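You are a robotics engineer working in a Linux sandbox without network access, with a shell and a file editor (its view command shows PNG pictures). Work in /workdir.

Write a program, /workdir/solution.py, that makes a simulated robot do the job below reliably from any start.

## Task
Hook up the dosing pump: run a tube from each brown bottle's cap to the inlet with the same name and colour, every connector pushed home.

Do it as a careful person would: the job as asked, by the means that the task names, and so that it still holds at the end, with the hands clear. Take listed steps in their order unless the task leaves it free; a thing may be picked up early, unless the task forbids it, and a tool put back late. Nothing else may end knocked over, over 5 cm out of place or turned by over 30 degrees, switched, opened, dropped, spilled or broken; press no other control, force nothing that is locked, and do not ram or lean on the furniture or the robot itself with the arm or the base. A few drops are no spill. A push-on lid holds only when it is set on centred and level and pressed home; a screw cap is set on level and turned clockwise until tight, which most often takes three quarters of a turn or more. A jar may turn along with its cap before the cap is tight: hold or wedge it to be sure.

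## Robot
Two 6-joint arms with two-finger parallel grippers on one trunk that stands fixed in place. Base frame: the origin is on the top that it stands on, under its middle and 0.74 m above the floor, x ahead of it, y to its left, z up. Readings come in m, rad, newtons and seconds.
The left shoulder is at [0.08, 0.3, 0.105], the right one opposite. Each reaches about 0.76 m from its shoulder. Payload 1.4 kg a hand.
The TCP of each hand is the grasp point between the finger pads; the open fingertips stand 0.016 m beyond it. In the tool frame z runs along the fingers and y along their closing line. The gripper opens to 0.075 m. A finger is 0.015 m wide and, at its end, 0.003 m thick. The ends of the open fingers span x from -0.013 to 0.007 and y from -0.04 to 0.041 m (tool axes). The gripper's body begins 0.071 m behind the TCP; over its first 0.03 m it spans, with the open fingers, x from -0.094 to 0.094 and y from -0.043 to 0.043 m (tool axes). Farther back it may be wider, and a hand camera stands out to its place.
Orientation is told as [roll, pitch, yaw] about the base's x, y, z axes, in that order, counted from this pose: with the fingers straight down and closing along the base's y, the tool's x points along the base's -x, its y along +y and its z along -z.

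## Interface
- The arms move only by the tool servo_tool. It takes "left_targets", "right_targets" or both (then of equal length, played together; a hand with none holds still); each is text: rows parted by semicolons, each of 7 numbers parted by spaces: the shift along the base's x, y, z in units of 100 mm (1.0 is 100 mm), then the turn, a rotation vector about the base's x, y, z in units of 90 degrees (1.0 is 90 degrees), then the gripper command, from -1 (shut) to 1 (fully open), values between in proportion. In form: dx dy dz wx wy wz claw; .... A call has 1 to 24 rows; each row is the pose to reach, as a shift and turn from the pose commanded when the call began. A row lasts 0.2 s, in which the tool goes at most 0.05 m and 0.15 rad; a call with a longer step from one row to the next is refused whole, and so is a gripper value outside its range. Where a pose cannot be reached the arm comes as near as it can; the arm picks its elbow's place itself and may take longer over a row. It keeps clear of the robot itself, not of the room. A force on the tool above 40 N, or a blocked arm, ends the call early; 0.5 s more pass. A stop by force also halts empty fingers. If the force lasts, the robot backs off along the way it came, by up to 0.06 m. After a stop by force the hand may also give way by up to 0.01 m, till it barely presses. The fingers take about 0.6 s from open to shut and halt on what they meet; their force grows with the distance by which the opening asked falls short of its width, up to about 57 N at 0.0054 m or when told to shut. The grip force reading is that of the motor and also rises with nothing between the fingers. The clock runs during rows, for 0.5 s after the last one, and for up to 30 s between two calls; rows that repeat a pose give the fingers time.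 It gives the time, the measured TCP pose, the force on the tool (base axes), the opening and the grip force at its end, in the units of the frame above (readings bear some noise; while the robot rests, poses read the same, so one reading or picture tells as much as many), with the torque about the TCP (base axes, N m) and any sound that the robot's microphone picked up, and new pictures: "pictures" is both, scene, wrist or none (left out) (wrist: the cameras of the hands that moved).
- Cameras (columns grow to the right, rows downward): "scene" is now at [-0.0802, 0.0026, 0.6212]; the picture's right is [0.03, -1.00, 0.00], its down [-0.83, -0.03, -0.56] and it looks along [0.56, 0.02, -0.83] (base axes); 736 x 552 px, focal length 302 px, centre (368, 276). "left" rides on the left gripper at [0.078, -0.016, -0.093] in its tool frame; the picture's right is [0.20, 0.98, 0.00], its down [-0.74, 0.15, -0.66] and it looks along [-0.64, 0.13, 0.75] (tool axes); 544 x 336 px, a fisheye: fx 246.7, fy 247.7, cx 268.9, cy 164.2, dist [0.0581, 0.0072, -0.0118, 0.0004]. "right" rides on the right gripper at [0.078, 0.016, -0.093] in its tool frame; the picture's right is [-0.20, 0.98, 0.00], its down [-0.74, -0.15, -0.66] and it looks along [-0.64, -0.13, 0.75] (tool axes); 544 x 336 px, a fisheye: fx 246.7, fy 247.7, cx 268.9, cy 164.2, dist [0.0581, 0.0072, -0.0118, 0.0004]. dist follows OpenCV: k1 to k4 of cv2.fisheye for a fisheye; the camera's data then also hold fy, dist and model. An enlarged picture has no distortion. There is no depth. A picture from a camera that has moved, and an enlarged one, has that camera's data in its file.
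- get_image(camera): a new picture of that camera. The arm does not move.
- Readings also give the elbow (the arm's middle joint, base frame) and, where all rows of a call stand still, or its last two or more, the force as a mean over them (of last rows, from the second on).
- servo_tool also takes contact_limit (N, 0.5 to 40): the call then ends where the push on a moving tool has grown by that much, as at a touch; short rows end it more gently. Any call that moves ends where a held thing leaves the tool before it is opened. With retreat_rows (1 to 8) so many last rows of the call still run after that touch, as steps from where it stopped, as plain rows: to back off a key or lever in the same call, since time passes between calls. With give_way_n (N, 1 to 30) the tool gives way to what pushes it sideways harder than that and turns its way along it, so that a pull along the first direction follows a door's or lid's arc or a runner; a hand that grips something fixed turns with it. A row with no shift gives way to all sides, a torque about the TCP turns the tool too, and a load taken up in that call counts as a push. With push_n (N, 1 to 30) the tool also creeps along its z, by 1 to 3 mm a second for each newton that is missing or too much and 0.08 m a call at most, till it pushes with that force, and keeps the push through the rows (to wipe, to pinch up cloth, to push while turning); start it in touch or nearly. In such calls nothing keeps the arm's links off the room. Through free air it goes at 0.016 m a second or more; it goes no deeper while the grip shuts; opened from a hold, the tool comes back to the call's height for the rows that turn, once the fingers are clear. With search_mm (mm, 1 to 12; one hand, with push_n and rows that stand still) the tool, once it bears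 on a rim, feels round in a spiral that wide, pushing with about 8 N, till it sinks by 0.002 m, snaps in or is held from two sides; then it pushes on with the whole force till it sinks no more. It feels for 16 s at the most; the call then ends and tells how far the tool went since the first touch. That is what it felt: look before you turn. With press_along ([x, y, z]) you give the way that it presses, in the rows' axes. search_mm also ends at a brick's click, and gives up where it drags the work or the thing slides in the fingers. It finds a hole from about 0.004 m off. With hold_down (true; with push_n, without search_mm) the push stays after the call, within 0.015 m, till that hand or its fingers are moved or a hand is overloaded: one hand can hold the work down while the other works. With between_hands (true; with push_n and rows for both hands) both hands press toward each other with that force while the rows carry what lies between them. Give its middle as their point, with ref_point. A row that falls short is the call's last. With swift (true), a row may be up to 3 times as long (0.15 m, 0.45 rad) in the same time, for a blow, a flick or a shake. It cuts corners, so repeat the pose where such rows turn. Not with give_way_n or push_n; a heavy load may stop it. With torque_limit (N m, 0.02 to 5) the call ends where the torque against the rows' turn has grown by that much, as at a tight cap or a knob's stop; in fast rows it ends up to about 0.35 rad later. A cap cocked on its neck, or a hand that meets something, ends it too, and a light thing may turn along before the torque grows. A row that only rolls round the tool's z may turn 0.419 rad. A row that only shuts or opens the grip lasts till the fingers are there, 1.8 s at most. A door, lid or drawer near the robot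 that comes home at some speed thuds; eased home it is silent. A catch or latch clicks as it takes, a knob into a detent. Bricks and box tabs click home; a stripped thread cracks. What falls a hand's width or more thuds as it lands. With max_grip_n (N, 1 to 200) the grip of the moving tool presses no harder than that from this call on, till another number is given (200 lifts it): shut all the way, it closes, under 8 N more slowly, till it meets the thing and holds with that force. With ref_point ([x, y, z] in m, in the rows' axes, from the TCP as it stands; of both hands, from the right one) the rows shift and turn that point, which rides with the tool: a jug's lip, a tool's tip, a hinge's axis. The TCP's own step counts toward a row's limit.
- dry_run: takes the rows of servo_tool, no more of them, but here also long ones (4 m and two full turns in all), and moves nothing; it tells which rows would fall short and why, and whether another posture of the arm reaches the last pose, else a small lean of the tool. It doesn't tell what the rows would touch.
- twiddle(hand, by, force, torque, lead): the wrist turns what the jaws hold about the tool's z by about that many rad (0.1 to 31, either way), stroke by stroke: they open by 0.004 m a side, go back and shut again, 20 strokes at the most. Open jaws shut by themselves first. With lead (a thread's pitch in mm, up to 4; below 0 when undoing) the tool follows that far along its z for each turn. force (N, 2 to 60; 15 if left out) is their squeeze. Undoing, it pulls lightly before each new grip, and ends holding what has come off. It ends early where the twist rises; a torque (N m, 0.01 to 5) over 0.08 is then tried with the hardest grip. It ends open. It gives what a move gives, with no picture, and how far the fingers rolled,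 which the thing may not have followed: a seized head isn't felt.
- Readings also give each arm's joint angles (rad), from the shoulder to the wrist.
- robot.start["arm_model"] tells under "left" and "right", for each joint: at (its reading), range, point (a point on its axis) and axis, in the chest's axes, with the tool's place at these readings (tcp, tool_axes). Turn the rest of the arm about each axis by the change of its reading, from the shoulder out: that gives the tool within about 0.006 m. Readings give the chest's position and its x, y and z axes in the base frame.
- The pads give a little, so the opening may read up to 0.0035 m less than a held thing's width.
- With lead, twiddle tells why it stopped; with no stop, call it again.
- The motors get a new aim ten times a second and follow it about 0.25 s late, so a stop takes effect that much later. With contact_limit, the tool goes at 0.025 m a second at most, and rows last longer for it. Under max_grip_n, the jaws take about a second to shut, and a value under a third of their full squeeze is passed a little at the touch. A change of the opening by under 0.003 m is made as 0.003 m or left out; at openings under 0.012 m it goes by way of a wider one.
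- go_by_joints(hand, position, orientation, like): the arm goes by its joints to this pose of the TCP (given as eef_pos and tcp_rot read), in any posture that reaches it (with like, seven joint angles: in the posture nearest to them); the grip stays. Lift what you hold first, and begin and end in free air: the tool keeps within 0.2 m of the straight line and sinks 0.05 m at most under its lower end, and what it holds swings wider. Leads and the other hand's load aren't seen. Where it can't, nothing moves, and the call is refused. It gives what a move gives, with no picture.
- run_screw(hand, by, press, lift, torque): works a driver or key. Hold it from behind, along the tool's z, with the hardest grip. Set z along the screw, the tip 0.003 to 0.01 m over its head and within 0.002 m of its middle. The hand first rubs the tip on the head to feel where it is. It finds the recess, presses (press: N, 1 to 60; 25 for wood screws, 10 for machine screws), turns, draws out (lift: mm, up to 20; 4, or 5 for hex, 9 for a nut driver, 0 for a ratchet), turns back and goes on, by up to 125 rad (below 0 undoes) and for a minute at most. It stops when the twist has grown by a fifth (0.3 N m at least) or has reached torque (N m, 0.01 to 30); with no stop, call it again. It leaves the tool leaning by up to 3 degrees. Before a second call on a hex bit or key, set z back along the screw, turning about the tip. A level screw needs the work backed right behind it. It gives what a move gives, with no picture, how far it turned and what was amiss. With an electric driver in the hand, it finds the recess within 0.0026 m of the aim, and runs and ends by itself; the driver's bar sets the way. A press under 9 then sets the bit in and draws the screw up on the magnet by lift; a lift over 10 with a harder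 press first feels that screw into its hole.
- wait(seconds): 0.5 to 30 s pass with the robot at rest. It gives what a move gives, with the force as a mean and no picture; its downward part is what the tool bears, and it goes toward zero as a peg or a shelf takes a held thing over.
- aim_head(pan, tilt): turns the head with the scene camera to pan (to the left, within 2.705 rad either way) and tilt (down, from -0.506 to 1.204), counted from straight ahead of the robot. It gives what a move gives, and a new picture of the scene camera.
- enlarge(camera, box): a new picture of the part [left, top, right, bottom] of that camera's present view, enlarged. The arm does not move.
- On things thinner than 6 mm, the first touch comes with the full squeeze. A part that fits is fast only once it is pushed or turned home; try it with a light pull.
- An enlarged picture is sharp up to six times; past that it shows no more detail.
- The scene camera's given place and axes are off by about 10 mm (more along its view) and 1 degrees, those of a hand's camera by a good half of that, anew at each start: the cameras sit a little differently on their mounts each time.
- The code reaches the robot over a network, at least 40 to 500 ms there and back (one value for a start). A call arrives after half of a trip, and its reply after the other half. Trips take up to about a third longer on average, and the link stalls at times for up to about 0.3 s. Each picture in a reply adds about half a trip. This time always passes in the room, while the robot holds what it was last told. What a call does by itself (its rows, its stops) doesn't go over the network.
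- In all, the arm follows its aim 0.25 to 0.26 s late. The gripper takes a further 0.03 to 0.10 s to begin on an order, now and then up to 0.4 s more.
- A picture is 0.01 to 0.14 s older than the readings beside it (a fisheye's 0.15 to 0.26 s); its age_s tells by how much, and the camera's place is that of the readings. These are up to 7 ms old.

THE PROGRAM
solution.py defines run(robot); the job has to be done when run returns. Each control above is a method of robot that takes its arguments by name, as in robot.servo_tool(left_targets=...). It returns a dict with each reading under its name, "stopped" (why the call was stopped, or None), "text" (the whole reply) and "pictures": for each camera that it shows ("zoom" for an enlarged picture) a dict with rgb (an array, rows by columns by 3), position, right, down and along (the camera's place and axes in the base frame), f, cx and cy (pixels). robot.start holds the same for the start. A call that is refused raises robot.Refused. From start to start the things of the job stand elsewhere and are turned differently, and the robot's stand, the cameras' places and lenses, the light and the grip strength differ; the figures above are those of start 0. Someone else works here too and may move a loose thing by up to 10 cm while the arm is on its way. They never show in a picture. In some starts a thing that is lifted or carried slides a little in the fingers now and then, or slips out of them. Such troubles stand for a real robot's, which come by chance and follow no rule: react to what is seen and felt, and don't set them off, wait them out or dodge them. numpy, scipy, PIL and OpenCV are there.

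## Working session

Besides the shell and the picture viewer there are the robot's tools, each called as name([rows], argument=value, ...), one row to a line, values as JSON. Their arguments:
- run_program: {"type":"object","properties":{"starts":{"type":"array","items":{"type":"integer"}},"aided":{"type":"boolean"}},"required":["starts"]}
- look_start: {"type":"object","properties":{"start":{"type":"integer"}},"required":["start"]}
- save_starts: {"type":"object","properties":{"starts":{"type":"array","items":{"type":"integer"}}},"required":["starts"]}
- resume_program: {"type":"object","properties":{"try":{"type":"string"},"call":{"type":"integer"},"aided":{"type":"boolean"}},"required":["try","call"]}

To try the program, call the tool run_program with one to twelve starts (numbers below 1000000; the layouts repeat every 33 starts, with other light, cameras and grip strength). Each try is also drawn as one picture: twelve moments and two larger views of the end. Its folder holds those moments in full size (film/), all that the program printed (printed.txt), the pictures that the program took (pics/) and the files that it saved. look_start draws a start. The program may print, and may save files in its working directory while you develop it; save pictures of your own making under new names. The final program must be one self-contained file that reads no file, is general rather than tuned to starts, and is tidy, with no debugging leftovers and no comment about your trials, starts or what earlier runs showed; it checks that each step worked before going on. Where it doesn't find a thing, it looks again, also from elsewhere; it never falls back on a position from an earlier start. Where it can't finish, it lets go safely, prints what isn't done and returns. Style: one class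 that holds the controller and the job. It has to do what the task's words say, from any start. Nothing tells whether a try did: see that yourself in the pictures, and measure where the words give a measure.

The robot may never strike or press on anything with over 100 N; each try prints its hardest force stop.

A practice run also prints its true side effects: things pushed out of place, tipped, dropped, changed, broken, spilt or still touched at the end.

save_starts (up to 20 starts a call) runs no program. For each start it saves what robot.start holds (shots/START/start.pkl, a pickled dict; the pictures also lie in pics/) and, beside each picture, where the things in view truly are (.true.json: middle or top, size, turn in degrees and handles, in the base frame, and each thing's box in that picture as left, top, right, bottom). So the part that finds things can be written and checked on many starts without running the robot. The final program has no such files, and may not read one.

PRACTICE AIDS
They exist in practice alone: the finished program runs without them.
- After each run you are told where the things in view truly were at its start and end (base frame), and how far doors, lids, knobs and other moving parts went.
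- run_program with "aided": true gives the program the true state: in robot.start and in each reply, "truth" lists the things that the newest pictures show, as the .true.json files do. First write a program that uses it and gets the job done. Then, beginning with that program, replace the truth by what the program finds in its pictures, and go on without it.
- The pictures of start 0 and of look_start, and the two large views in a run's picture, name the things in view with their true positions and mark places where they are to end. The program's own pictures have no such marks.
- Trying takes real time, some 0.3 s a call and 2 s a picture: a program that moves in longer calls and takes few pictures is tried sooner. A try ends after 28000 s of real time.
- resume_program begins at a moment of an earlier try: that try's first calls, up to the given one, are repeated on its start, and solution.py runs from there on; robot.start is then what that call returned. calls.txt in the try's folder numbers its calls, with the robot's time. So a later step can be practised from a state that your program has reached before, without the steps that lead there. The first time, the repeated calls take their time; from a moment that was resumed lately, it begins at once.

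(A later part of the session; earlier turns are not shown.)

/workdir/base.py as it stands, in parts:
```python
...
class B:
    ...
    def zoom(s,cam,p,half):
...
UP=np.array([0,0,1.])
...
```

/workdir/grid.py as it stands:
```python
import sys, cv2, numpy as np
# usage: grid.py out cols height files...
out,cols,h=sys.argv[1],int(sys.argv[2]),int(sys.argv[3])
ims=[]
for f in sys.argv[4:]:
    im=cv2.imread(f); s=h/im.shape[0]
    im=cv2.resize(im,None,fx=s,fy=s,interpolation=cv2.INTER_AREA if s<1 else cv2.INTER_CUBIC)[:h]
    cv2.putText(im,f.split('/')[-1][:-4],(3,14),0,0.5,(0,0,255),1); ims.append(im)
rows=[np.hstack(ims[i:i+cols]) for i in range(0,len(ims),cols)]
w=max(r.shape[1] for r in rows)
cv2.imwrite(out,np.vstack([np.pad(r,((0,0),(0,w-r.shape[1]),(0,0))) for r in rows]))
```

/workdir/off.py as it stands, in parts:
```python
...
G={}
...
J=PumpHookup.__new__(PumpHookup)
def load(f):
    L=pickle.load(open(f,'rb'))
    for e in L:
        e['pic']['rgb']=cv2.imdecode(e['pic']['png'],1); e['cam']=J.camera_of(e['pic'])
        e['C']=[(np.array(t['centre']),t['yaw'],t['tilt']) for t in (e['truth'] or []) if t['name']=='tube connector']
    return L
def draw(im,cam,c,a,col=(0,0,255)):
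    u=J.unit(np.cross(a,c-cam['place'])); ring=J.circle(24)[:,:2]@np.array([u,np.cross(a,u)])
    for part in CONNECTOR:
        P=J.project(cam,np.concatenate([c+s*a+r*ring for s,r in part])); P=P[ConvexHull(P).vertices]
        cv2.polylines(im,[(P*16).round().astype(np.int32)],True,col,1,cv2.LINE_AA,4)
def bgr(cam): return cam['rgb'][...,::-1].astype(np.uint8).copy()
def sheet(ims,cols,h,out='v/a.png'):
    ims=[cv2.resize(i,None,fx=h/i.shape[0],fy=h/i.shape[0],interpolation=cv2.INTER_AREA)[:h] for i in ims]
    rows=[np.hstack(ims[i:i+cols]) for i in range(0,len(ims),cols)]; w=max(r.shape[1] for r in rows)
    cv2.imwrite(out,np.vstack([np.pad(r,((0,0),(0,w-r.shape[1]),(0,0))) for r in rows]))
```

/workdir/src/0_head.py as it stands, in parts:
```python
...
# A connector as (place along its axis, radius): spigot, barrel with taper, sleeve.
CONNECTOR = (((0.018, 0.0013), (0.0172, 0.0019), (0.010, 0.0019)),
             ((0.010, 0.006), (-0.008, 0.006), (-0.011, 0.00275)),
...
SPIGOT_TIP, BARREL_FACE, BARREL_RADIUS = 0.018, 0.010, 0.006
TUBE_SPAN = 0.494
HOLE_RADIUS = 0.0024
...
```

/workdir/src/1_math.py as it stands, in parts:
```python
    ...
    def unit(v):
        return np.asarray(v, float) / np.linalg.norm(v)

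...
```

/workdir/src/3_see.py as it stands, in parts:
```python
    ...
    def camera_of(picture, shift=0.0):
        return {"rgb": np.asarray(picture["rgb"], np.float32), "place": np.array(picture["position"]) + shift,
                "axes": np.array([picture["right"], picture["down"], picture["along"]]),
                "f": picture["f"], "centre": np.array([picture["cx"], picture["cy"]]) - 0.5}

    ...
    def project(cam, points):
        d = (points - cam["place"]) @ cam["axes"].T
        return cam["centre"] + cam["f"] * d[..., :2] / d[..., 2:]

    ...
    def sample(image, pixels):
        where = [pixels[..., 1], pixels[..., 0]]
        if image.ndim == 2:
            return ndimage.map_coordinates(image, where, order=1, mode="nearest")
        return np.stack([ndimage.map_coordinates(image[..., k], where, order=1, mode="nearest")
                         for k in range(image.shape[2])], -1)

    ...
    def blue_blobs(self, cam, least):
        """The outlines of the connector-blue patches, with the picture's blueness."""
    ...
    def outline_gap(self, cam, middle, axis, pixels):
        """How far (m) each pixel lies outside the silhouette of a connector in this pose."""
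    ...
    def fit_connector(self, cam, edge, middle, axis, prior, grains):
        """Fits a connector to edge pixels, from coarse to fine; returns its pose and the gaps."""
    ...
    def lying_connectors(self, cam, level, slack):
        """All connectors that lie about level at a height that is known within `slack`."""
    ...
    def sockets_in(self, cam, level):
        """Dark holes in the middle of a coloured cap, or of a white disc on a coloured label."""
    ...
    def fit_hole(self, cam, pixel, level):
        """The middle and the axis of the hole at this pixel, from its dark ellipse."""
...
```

View /workdir/v/a.png

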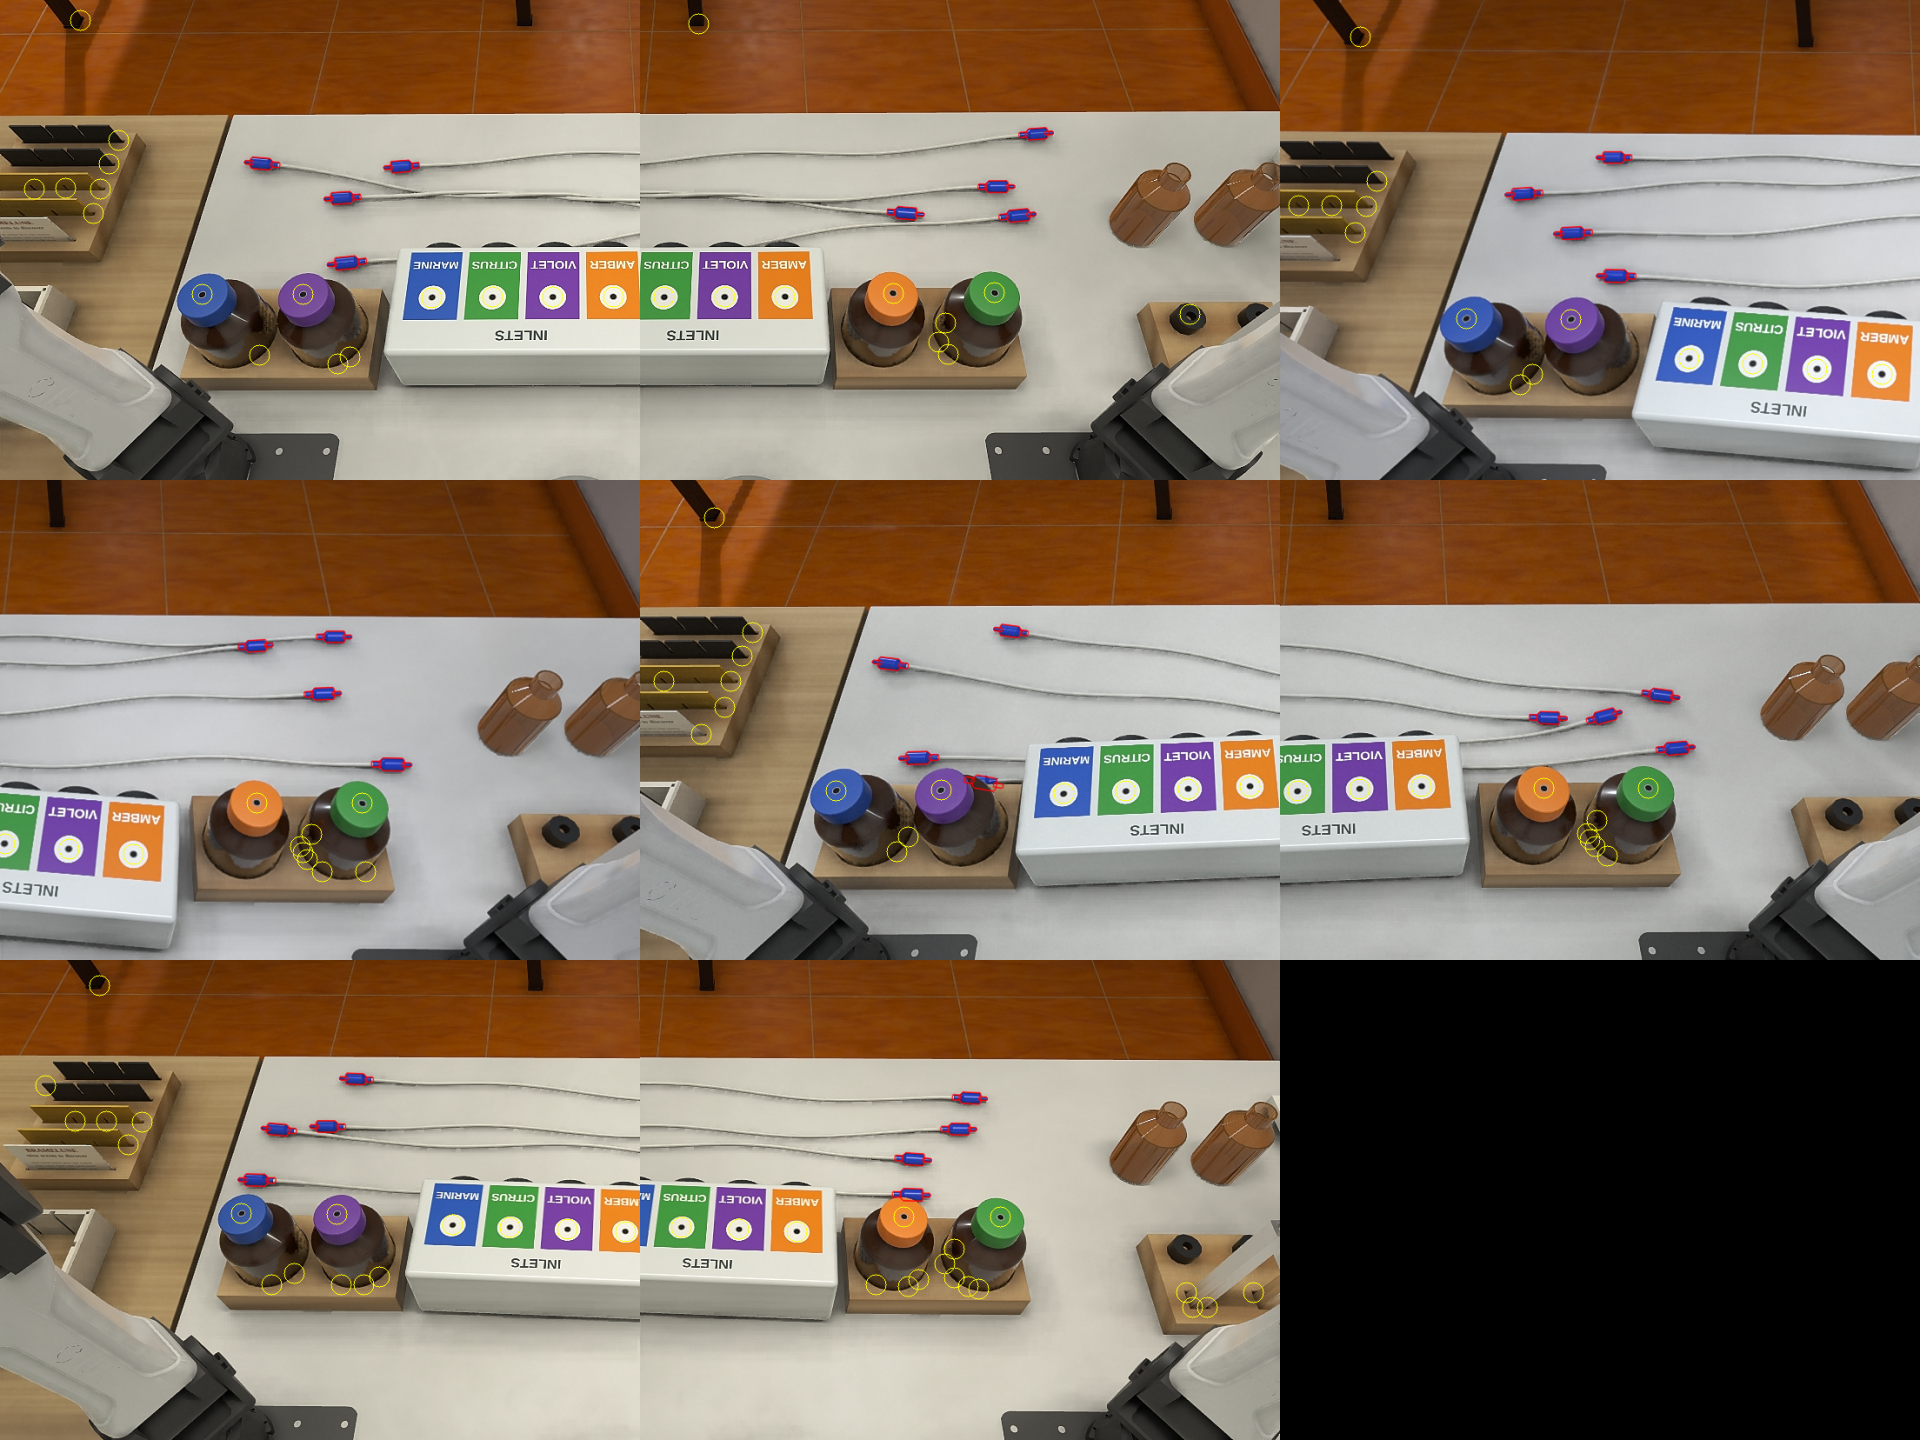

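```bash
cd /workdir && cat > src/4_see2.py <<'E'
    # ---------------------------------------------------------------- seeing the hand

    def lens_shift(self, cam, p, R, width):
        """Where the hand's camera truly sits, from where it shows the two open fingertips."""
        place = R.T @ (cam["place"] - p)
        rgb = cv2.GaussianBlur(cam["rgb"], (0, 0), 1.0)
        grey = rgb.max(-1)
        seen, true = [], []
        for side in (-1, 1):
            corner = np.array([0.006, side * (width / 2 + 0.0015), 0.016])
            xs, ys = np.meshgrid(np.arange(-0.02, 0.016, 1e-4), np.arange(-0.02, 0.02, 2e-4), indexing="ij")
            points = corner + np.stack([xs, ys, 0 * xs], -1)
            patch = self.sample(grey, self.project(cam, p + points @ R.T))
            dark, bright = np.percentile(patch, [3, 70])
            labels = ndimage.label(patch < (dark + bright) / 2)[0]
            if bright < 1.6 * dark or not labels[0].any():
                return None
            rows, columns = np.nonzero(labels == np.bincount(labels[0][labels[0] > 0]).argmax())
            top = rows >= rows.max() - 5
            if rows.max() > len(xs) - 3 or np.ptp(columns[top]) > 25:
                return None
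            seen.append([points[rows.max(), 0, 0], points[0, columns[top], 1].mean(), corner[2]])
            true.append(corner)
        seen, true = np.array(seen) - place, np.array(true)
        scale = (true[1, 1] - true[0, 1]) / (seen[1, 1] - seen[0, 1])
        shift = true.mean(0) - scale * seen.mean(0) - place
        return shift if np.linalg.norm(shift) < 0.02 and abs(seen[0, 0] - seen[1, 0]) < 0.003 else None

    def held_connector(self, cam, p, R, angle):
        """The middle and the spigot's direction of the connector between the fingers (tool frame)."""
        cam = dict(cam, place=R.T @ (cam["place"] - p), axes=cam["axes"] @ R)
        blobs = self.blue_blobs(cam, 100)
        if not blobs:
            return None
        edge, normals = (np.concatenate([blob[key] for blob in blobs]) for key in ("edge", "normals"))
        rays = self.rays(cam, edge)
        beside = (cam["place"] + rays * (0.012 - cam["place"][2]) / rays[:, 2:])[:, 1]
        outside = self.sample(cam["rgb"], edge + 5 * normals).max(1)
        hidden = (beside * np.sign(cam["place"][1]) > 0.0015) & (outside < 90)
        edge = edge[(np.abs(beside) < 0.009) & ~hidden]
        if len(edge) < 40:
            return None
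        guesses = [(np.array([x, 0, 0.012 + 0.3 * x]), np.array([np.sin(a), 0, np.cos(a)]))
                   for x in np.arange(-0.008, 0.0081, 0.002) for a in angle + np.arange(-0.3, 0.31, 0.15)]
        guesses.sort(key=lambda g: np.log1p((self.outline_gap(cam, *g, edge) / 0.0007) ** 2).sum())
        middle, axis, gap = self.fit_connector(
            cam, edge, *guesses[0], lambda c, a: [c[1] / 0.001, a[1] / 0.05, (c[2] - 0.012) / 0.01], (6e-4, 2e-4, 1e-4))
        return middle, axis, (np.abs(gap) < 0.0002).mean()

E
cat > t2.py <<'E'
from off import *
ims=[]
for f in sorted(glob.glob('runs/034*/log.pkl')):
    L=load(f); print(f); S={}
    for e in L:
        h=e['h']; p,R=e['p'],e['R']
        if e['tag']=='open':
            S[h]=J.lens_shift(e['cam'],p,R,e['width']); print(h,'shift',None if S[h] is None else S[h]*1e3,e['width'])
            if S[h] is None: S[h]=np.zeros(3)
            if f.count('start5'): ims.append(bgr(e['cam']))
        if e['tag'] in('pre','down','shut','held'):
            cam=J.camera_of(e['pic'],R@S[h]); im=bgr(cam); t=time.time()
            if e['tag'] in('pre','down'):
                for c in J.lying_connectors(cam,0.006,0.03):
                    print('  ',h,e['tag'],(c['middle']*1e3).round(1),'tool',(R.T@(c['middle']-p)*1e3).round(1),(R.T@c['axis']).round(2),round(c['fit'],2)); draw(im,cam,c['middle'],c['axis'])
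            else:
                c,a,q=J.held_connector(cam,p,R,1.08); print('  ',h,e['tag'],(c*1e3).round(1),np.degrees([np.arctan2(a[0],a[2]),a[1]]).round(1),round(q,2),e['width'],round(time.time()-t,1)); draw(im,cam,p+R@c,R@a)
            if f.count('start5'): ims.append(im)
sheet(ims,5,380)
E
python3 t2.py
```

```text
runs/034_start12/log.pkl
left shift [ 8.9829 -3.4406 -4.4167] 0.0749
right shift [ 1.7564 -2.5778 12.0313] 0.0749
   left pre [380.1 333.   10.6] tool [-4.6  3.7 37.3] [0.86 0.04 0.5 ] 0.93
   right pre [ 414.3 -307.6    5.6] tool [-7.7  1.2 36.1] [ 0.86 -0.01  0.51] 0.91
   left down [380.6 331.   11.7] tool [ 6.2  4.4 14.5] [0.86 0.05 0.51] 0.93
   left shut [ 7.2 -0.6 13.4] [59.3  1.3] 0.67 0.0101 0.1
   right down [ 414.7 -307.8    5.6] tool [ 4.7  2.3 15.2] [ 0.86 -0.01  0.5 ] 0.92
   right shut [ 5.6  0.8 13.9] [57.2  0.1] 0.71 0.0101 0.1
   left held [ 7.7 -1.1 13.5] [59.4  1.8] 0.64 0.0101 0.1
   right held [ 3.8  0.3 14.7] [56.8 -0.4] 0.63 0.0101 0.1
runs/034_start22/log.pkl
left shift [-3.226   3.9963  3.3391] 0.0749
right shift [-5.9129 -0.8195  1.8973] 0.0749
   left pre [410.6 252.2   5.9] tool [-8.3 -2.7 39.4] [0.87 0.06 0.48] 0.97
   right pre [ 423.1 -238.4   13.1] tool [-3.9 -3.9 35.9] [ 0.89 -0.08  0.44] 0.97
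   left down [411.7 252.1   5.3] tool [ 2.4  1.5 14.5] [0.87 0.05 0.5 ] 1.0
   left shut [ 2.5  0.1 13.4] [59.7  0.3] 0.68 0.0106 0.1
   right shut [ 3.6  0.1 15.4] [62.   0.9] 0.68 0.0102 0.1
   left held [ 2.5  1.7 13.3] [59.8  0.7] 0.62 0.0106 0.1
   right held [ 3.7  0.2 14.7] [62.1 -0. ] 0.69 0.0102 0.1
runs/034_start26/log.pkl
left shift [  6.2136  -2.3053 -11.0487] 0.075
right shift [1.6076 4.7441 0.5853] 0.075
   left pre [408.5 217.    6.3] tool [-10.7  -5.1  41.5] [0.87 0.02 0.49] 0.96
   right pre [ 324.7 -259.8    4.3] tool [-12.3  -0.2  37.4] [ 0.86 -0.08  0.51] 0.96
   left down [408.5 217.8   6.1] tool [ 2.8 -0.5 14.5] [0.86 0.01 0.51] 0.97
   left shut [ 3.6 -0.1 13.2] [59.7  0.3] 0.65 0.0103 0.1
   right down [ 326.4 -261.2    3.6] tool [ 2.   0.2 16.2] [ 0.86 -0.08  0.5 ] 0.96
   right shut [ 3.9  0.1 14.6] [59.4 -0.1] 0.59 0.0102 0.1
   left held [ 1.1  0.8 14.6] [59.5  0.8] 0.74 0.0103 0.1
   right held [ 3.2  0.3 14.5] [59.2 -0.2] 0.6 0.0102 0.1
runs/034_start5/log.pkl
left shift [ 2.9846  1.2337 -1.1632] 0.075
right shift [-0.6574  4.4655  1.6866] 0.075
   left pre [387.8 281.9   3.5] tool [-9.  -4.3 40.9] [ 0.86 -0.05  0.5 ] 0.95
   right pre [ 388.5 -205.3    1.2] tool [-11.6   6.8  44.7] [0.87 0.01 0.49] 0.92
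   left down [386.6 283.2   2.7] tool [-0.  -4.  17.9] [ 0.85 -0.06  0.52] 0.95
   left shut [ 2.6 -0.5 15.7] [58.9 -0.7] 0.68 0.0102 0.1
   right shut [ 4.9  0.3 14.1] [60.3 -0.1] 0.68 0.0102 0.1
   left held [15.2 -1.8 -8.2] [47.1 -0.4] 0.24 0.0102 0.1
   right held [ 4.7  0.4 14.2] [60.5 -0.4] 0.68 0.0102 0.1
```

View /workdir/v/a.png

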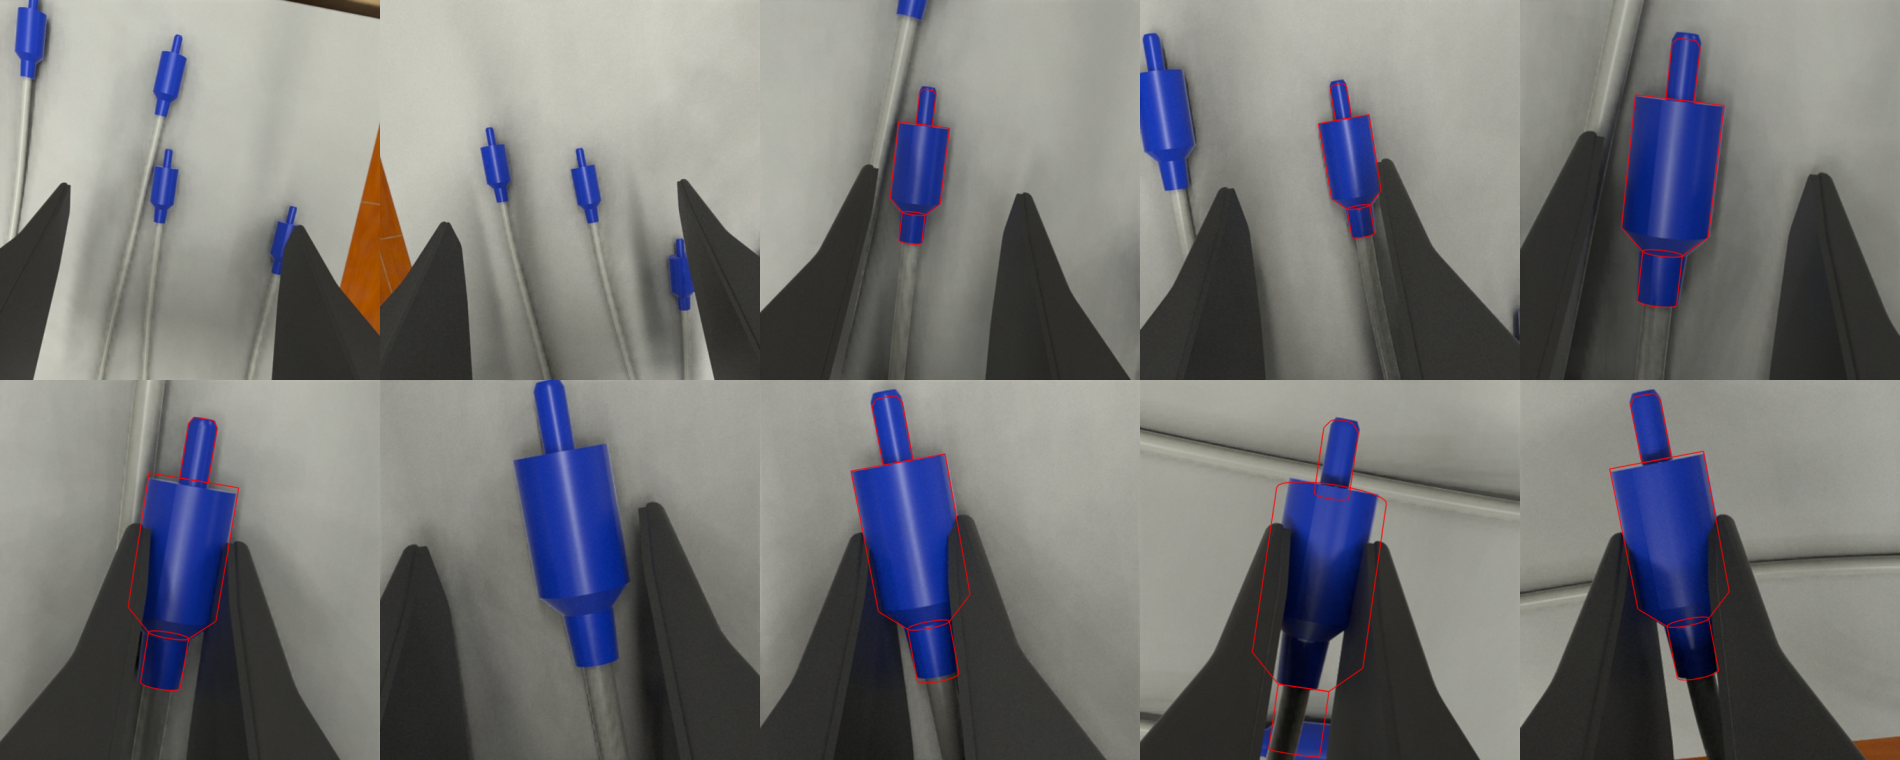

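```bash
cd /workdir && cat > t3.py <<'E'
from off import *
import off
D=[]
for f in sorted(glob.glob('runs/034*/log.pkl')):
    for e in load(f):
        if e['tag'] in('down',):
            cam=e['cam']
            for c in J.lying_connectors(cam,0.006,0.03):
                b=max(J.blue_blobs(cam,500),key=lambda b:b['moments']['m00']); D.append((cam,b['edge'],c['middle'],c['axis']))
def prof(x):
    tip,ch,rt,rs,be,te,tr,se,sr=x*1e-3
    return (((tip,rt),(tip-ch,rs),(0.010,rs)),((0.010,0.006),(be,0.006),(te,tr)),((te,tr),(se,sr)))
x=np.array([18.5,0.8,1.3,1.9,-8,-11,2.9,-18,2.6])
def res(z):
    G['CONNECTOR']=prof(z[:9]); r=[]
    for i,(cam,edge,c,a) in enumerate(D):
        w=z[9+5*i:14+5*i]; u=J.unit(np.cross(a,UP))
        r.append(J.outline_gap(cam,c+w[:3]*1e-3,J.unit(a+u*w[3]*.02+UP*w[4]*.02),edge)/1e-4)
    return np.concatenate(r)
s=least_squares(res,np.r_[x,np.zeros(5*len(D))],loss='soft_l1',max_nfev=40); print(s.x[:9],np.std(s.fun),len(D)); print(s.x[9:].reshape(-1,5))
E
python3 t3.py
```

```text
[ 19.0249   1.0211   1.4476   1.9451  -7.3375 -10.2792   3.2387 -17.3739   2.8373] 0.6104013432797131 6
[[ 0.0647 -0.9056 -1.3178  0.0346 -0.1271]
 [ 0.0579  0.9275 -1.2885 -0.2104 -2.5828]
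 [-0.0134 -0.5362 -0.0726 -0.077   0.9286]
 [-0.0896 -0.5107 -0.0853 -0.188   1.448 ]
 [-0.0116  0.394   0.3329  0.1961  1.0359]
 [-0.0405 -0.2213  1.0864 -0.1404  1.2823]]
```

```bash
cd /workdir && python3 - <<'E'
s=open('src/0_head.py').read()
a=s.index('CONNECTOR = '); b=s.index('TUBE_SPAN')
s=s[:a]+'''CONNECTOR = (((0.018, 0.00143), (0.017, 0.00193), (0.009, 0.00193)),
             ((0.009, 0.00594), (-0.008, 0.00594), (-0.011, 0.0032)),
             ((-0.011, 0.0032), (-0.018, 0.0028)))
SPIGOT_TIP, BARREL_FACE, BARREL_RADIUS = 0.018, 0.009, 0.006
'''+s[b:]
open('src/0_head.py','w').write(s)
E
ls runs/033_start0/pics | grep -v json | tr '\n' ' '; python3 grid.py v/a.png 3 460 $(ls runs/032_start0/pics/*scene.png | tail -1) $(ls runs/033_start0/pics/*scene.png | sed -n '6p') $(ls runs/033_start0/pics/*zoom.png | sed -n '1p;3,4p;7p')
```

```text
090_scene.png 091_scene.png 092_right.png 092_scene.png 093_right.png 093_scene.png 094_zoom.png 095_right.png 095_scene.png 096_zoom.png 097_right.png 097_scene.png 098_zoom.png 099_scene.png 100_scene.png 101_zoom.png 102_scene.png 103_scene.png 104_scene.png 105_scene.png 106_scene.png 107_scene.png 108_scene.png 109_scene.png 110_zoom.png 111_scene.png 112_zoom.png 113_right.png 113_scene.png 114_right.png 114_scene.png 115_scene.png 117_scene.png 118_zoom.png 
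```

View /workdir/v/a.png

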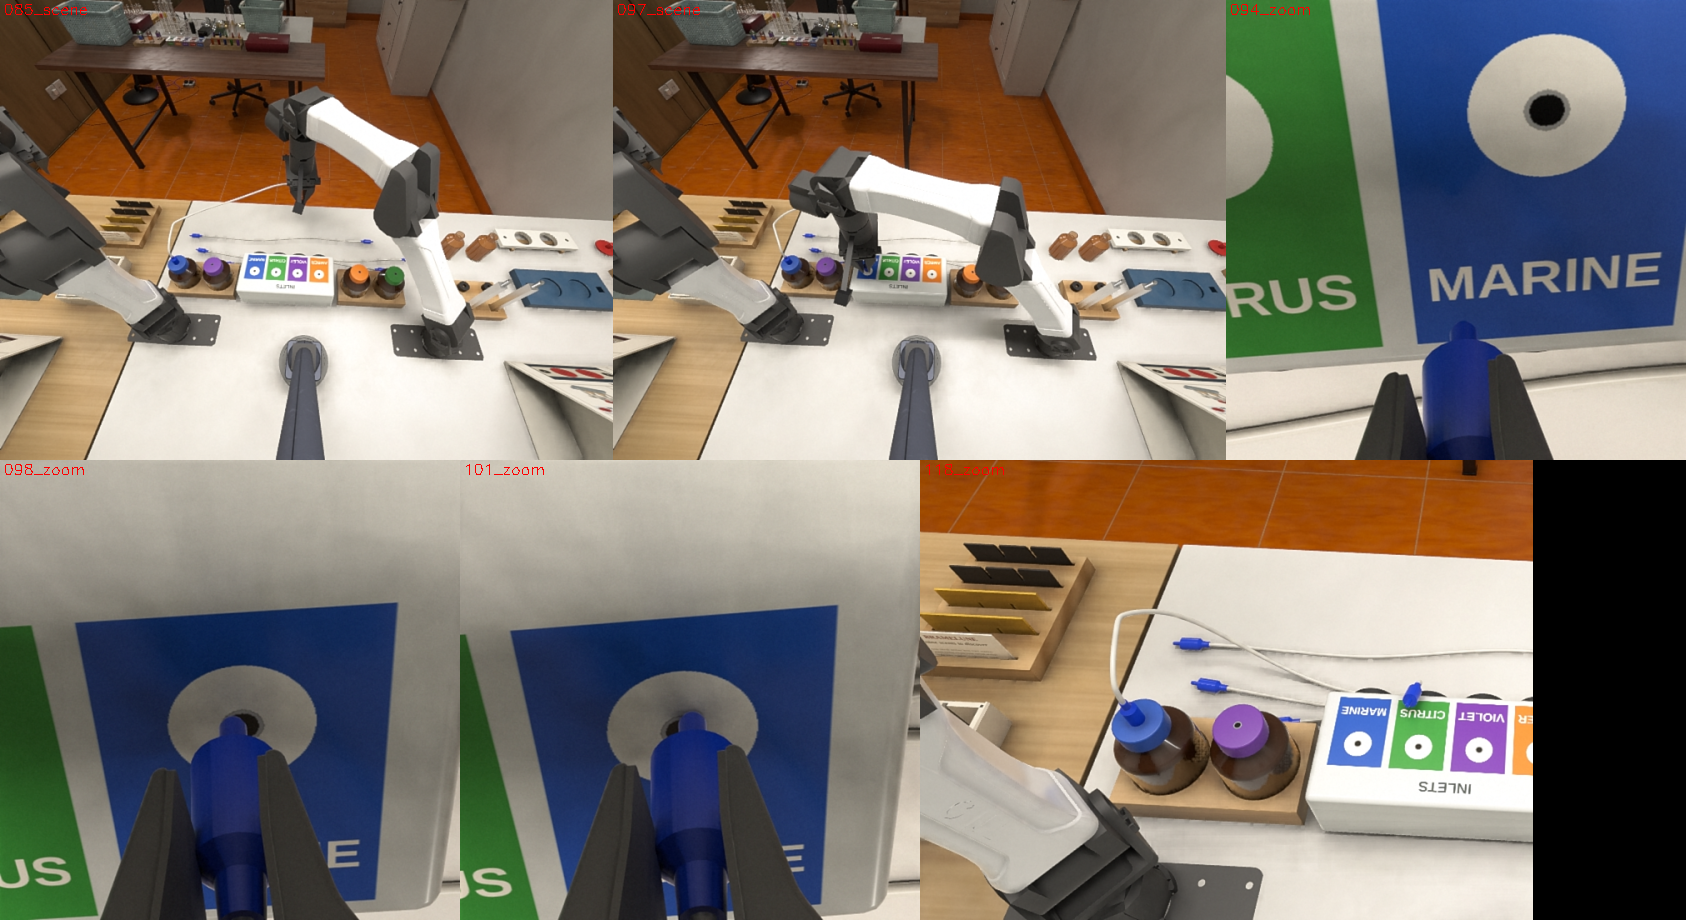

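```bash
cd /workdir && cat > t4.py <<'E'
from off import *
import json
ims=[]
for f in sorted(glob.glob('runs/02[6]*/pics/*zoom.png')+glob.glob('runs/03[23]*/pics/*zoom.png')+glob.glob('runs/01[39]*/pics/*zoom.png')):
    pic=json.load(open(f[:-3]+'json')); pic['rgb']=cv2.imread(f)[...,::-1]
    if pic['rgb'].shape[1]!=544: continue
    pic={**pic.get('camera',{}),**pic}
    cam=J.camera_of(pic); lev=0.078 if '033' in f or '013' in f else 0.104
    if cam['place'][2]<0.15: continue
    for s in J.sockets_in(cam,lev):
        r=J.fit_hole(cam,s['pixel'],lev)
        print(f[5:8],f[-12:-9],s['kind'],round(np.degrees(s['hue'])),round(s['score'],2),None if r is None else ((r[0]*1e3).round(1),np.degrees(r[1][:2]).round(1)))
E
python3 t4.py
```

```text
026 068 cap -135 0.8 (array([182.6, 291.4, 111.3]), array([-2.3,  1.3]))
026 070 cap -135 0.71 (array([181.7, 291.6, 111.2]), array([-2.5,  1.5]))
026 072 cap -135 0.7 (array([181.2, 291.4, 111.4]), array([-2.4,  1.5]))
026 076 cap -133 0.25 None
026 076 cap -133 0.1 (array([ 58.3, 276.2, 189.2]), array([-0.,  0.]))
026 085 cap -134 0.27 None
026 085 cap -132 0.07 None
026 087 cap -134 0.15 None
032 065 cap -135 0.84 (array([181.3, 293.2, 107.1]), array([-2.3,  0.8]))
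032 067 cap -134 0.65 (array([180.6, 292.7, 106.9]), array([-2.5,  1.4]))
032 069 cap -134 0.67 (array([180.8, 293.4, 106.4]), array([-2.7,  1.1]))
032 072 cap -134 0.17 None
032 072 cap -132 0.03 (array([ 85.2, 249.3, 217.6]), array([0., 0.]))
032 079 cap -132 0.21 (array([ 86.2, 250.7, 216. ]), array([0., 0.]))
032 081 cap -134 0.07 None
033 094 inlet -136 0.94 (array([182.1, 124.2,  88.5]), array([ 0.5, -0.1]))
033 096 inlet -134 0.57 (array([ 76. , 121.3, 206.8]), array([-0.,  0.]))
033 098 inlet -134 0.56 (array([ 76.1, 121.3, 206.7]), array([-0.,  0.]))
033 101 inlet -134 0.31 (array([ 75.3, 122. , 202.7]), array([0., 0.]))
033 101 cap -133 0.0 (array([ 78.7, 122.2, 202.7]), array([ 0., -0.]))
033 110 inlet -134 0.6 (array([179.7, 125.7,  89.5]), array([0.1, 0.2]))
033 110 cap -132 0.14 None
033 112 inlet -134 0.79 (array([180.2, 125.8,  89.3]), array([-2.6, -0.3]))
```

```bash
cd /workdir && ls && ls src && cat src/0_head.py src/1_math.py
```

```text
base.py
e1.py
e10.py
e11.py
e12.py
e13.py
e14.py
e15.py
e16.py
e2.py
e3.py
e4.py
e5.py
e6.py
e7.py
e8.py
e9.py
fake.py
feas.py
feas2.py
feas3.py
feas4.py
feas5.py
feas6.py
grid.py
kin.py
last.sh
meas.py
mont.py
off.py
ortho.py
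p1.py
p2.py
p3.py
p4.py
p5.py
pics
runs
shots
solution.py
src
start0
t1.py
t2.py
t3.py
t4.py
v
0_head.py
1_math.py
3_see.py
4_see2.py
"""Hooks up the dosing pump: one tube from each bottle's cap to the inlet of the same colour."""
import cv2
import numpy as np
from scipy import ndimage
from scipy.optimize import least_squares, linear_sum_assignment
from scipy.spatial import ConvexHull
from scipy.spatial.transform import Rotation

HANDS = ("left", "right")
SIDE = {"left": 1, "right": -1}
OTHER = {"left": "right", "right": "left"}
UP = np.array([0.0, 0.0, 1.0])
FINGERS_DOWN = np.diag([-1.0, 1.0, -1.0])

# The arm: base yaw, shoulder, elbow, wrist pitch, wrist swing, roll.
SHOULDER = (0.02, 0.105)
UPPER_ARM, FOREARM, FOREARM_BEND, WRIST = 0.2641, 0.2522, 0.2402, 0.074
TCP_OFFSET = np.array([0.044, 0.0, 0.1663])
JOINT_LOW = np.array([-2.583, -1.536, 0.035, -1.536, -1.536, -2.059])
JOINT_HIGH = np.array([2.583, 2.059, 3.054, 1.536, 1.536, 2.059])
JOINT_STIFFNESS = np.array([78.0, 78.0, 75.0, 9.0, 9.0, 5.0])
FINGER_APEX = np.array([-0.005, 0.0, 0.016])
FINGER_CORNER = np.array([0.007, 0.0, 0.016])

# A connector as (place along its axis, radius): spigot, barrel with taper, sleeve.
CONNECTOR = (((0.018, 0.00143), (0.017, 0.00193), (0.009, 0.00193)),
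             ((0.009, 0.00594), (-0.008, 0.00594), (-0.011, 0.0032)),
             ((-0.011, 0.0032), (-0.018, 0.0028)))
SPIGOT_TIP, BARREL_FACE, BARREL_RADIUS = 0.018, 0.009, 0.006
TUBE_SPAN = 0.494
HOLE_RADIUS = 0.0024
SOCKET_HEIGHT = {"cap": 0.104, "inlet": 0.078}


class PumpHookup:
    """The controller of both arms and the job that they do."""

    # ---------------------------------------------------------------- geometry

    @staticmethod
    def unit(v):
        return np.asarray(v, float) / np.linalg.norm(v)

    @staticmethod
    def turn(vector):
        return Rotation.from_rotvec(vector).as_matrix()

    @staticmethod
    def turn_of(R):
        return Rotation.from_matrix(R).as_rotvec()

    @staticmethod
    def heading(angle):
        return np.array([np.cos(angle), np.sin(angle), 0.0])

    @staticmethod
    def grip_axes(axis, camera_side, angle):
        """Tool axes that hold a spigot along `axis`, at `angle` from the fingers."""
        z = np.cos(angle) * axis - np.sin(angle) * camera_side
        x = np.sin(angle) * axis + np.cos(angle) * camera_side
        return np.c_[x, np.cross(z, x), z]

    @staticmethod
    def arm_base(hand):
        return np.array([0.06, 0.3 * SIDE[hand], 0.0])

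    def joints_for(self, hand, p, R):
        """Closed-form inverse kinematics; NaN where the pose is out of reach."""
        w = p - R @ TCP_OFFSET - self.arm_base(hand)
        yaw = np.arctan2(w[1], w[0])
        out, left = self.heading(yaw), self.heading(yaw + np.pi / 2)
        x, z = R[:, 0], R[:, 2]
        pitch = np.arctan2(-z[2], z @ out)
        under = -np.sin(pitch) * out - np.cos(pitch) * UP
        roll = np.arctan2(x @ np.cross(z, under), x @ under)
        a = w @ out - WRIST * np.cos(pitch) - SHOULDER[0]
        b = w[2] + WRIST * np.sin(pitch) - SHOULDER[1]
        d = np.hypot(a, b)
        if not abs(UPPER_ARM - FOREARM) < d < UPPER_ARM + FOREARM:
            return np.full(6, np.nan)
        shoulder = np.arctan2(a, b) - np.arccos((UPPER_ARM**2 + d * d - FOREARM**2) / (2 * UPPER_ARM * d))
        elbow = np.pi + FOREARM_BEND - np.arccos((UPPER_ARM**2 + FOREARM**2 - d * d) / (2 * UPPER_ARM * FOREARM))
        wrist = (pitch - shoulder - elbow + 1.5 * np.pi) % (2 * np.pi) - np.pi
        return np.array([yaw, shoulder, elbow, wrist, np.arcsin(np.clip(z @ left, -1, 1)), roll])

    def chain(self, hand, q):
        """The TCP's pose and each joint's place and axis."""
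        out, left = self.heading(q[0]), self.heading(q[0] + np.pi / 2)
        pitches = np.cumsum([q[1] - np.pi / 2, q[2] - FOREARM_BEND, q[3] + FOREARM_BEND, np.pi / 2])
        upper, fore, link, under = (np.cos(a) * out - np.sin(a) * UP for a in pitches)
        base = self.arm_base(hand)
        shoulder = base + SHOULDER[0] * out + SHOULDER[1] * UP
        elbow = shoulder + UPPER_ARM * upper
        pitch_joint = elbow + FOREARM * fore
        wrist = pitch_joint + WRIST * link
        z = np.cos(q[4]) * link + np.sin(q[4]) * left
        x = np.cos(q[5]) * under + np.sin(q[5]) * np.cross(z, under)
        R = np.c_[x, np.cross(z, x), z]
        places = np.array([base, shoulder, elbow, pitch_joint, wrist, wrist])
        return wrist + R @ TCP_OFFSET, R, places, np.array([UP, left, left, left, -under, z])

    def jacobian(self, hand, q, point):
        """Motion of a point that is given in the tool frame, per joint."""
        p, R, places, axes = self.chain(hand, q)
        return np.vstack([np.cross(axes, p + R @ point - places).T, axes.T])

    def yielding(self, hand, q, point, force):
        """How far the soft joints must be led for that point to press with this force."""
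        return self.jacobian(hand, q, point)[:3].T @ force / JOINT_STIFFNESS

    @staticmethod
    def joint_room(q):
        return -1.0 if np.isnan(q).any() else min((q - JOINT_LOW).min(), (JOINT_HIGH - q).min())
```

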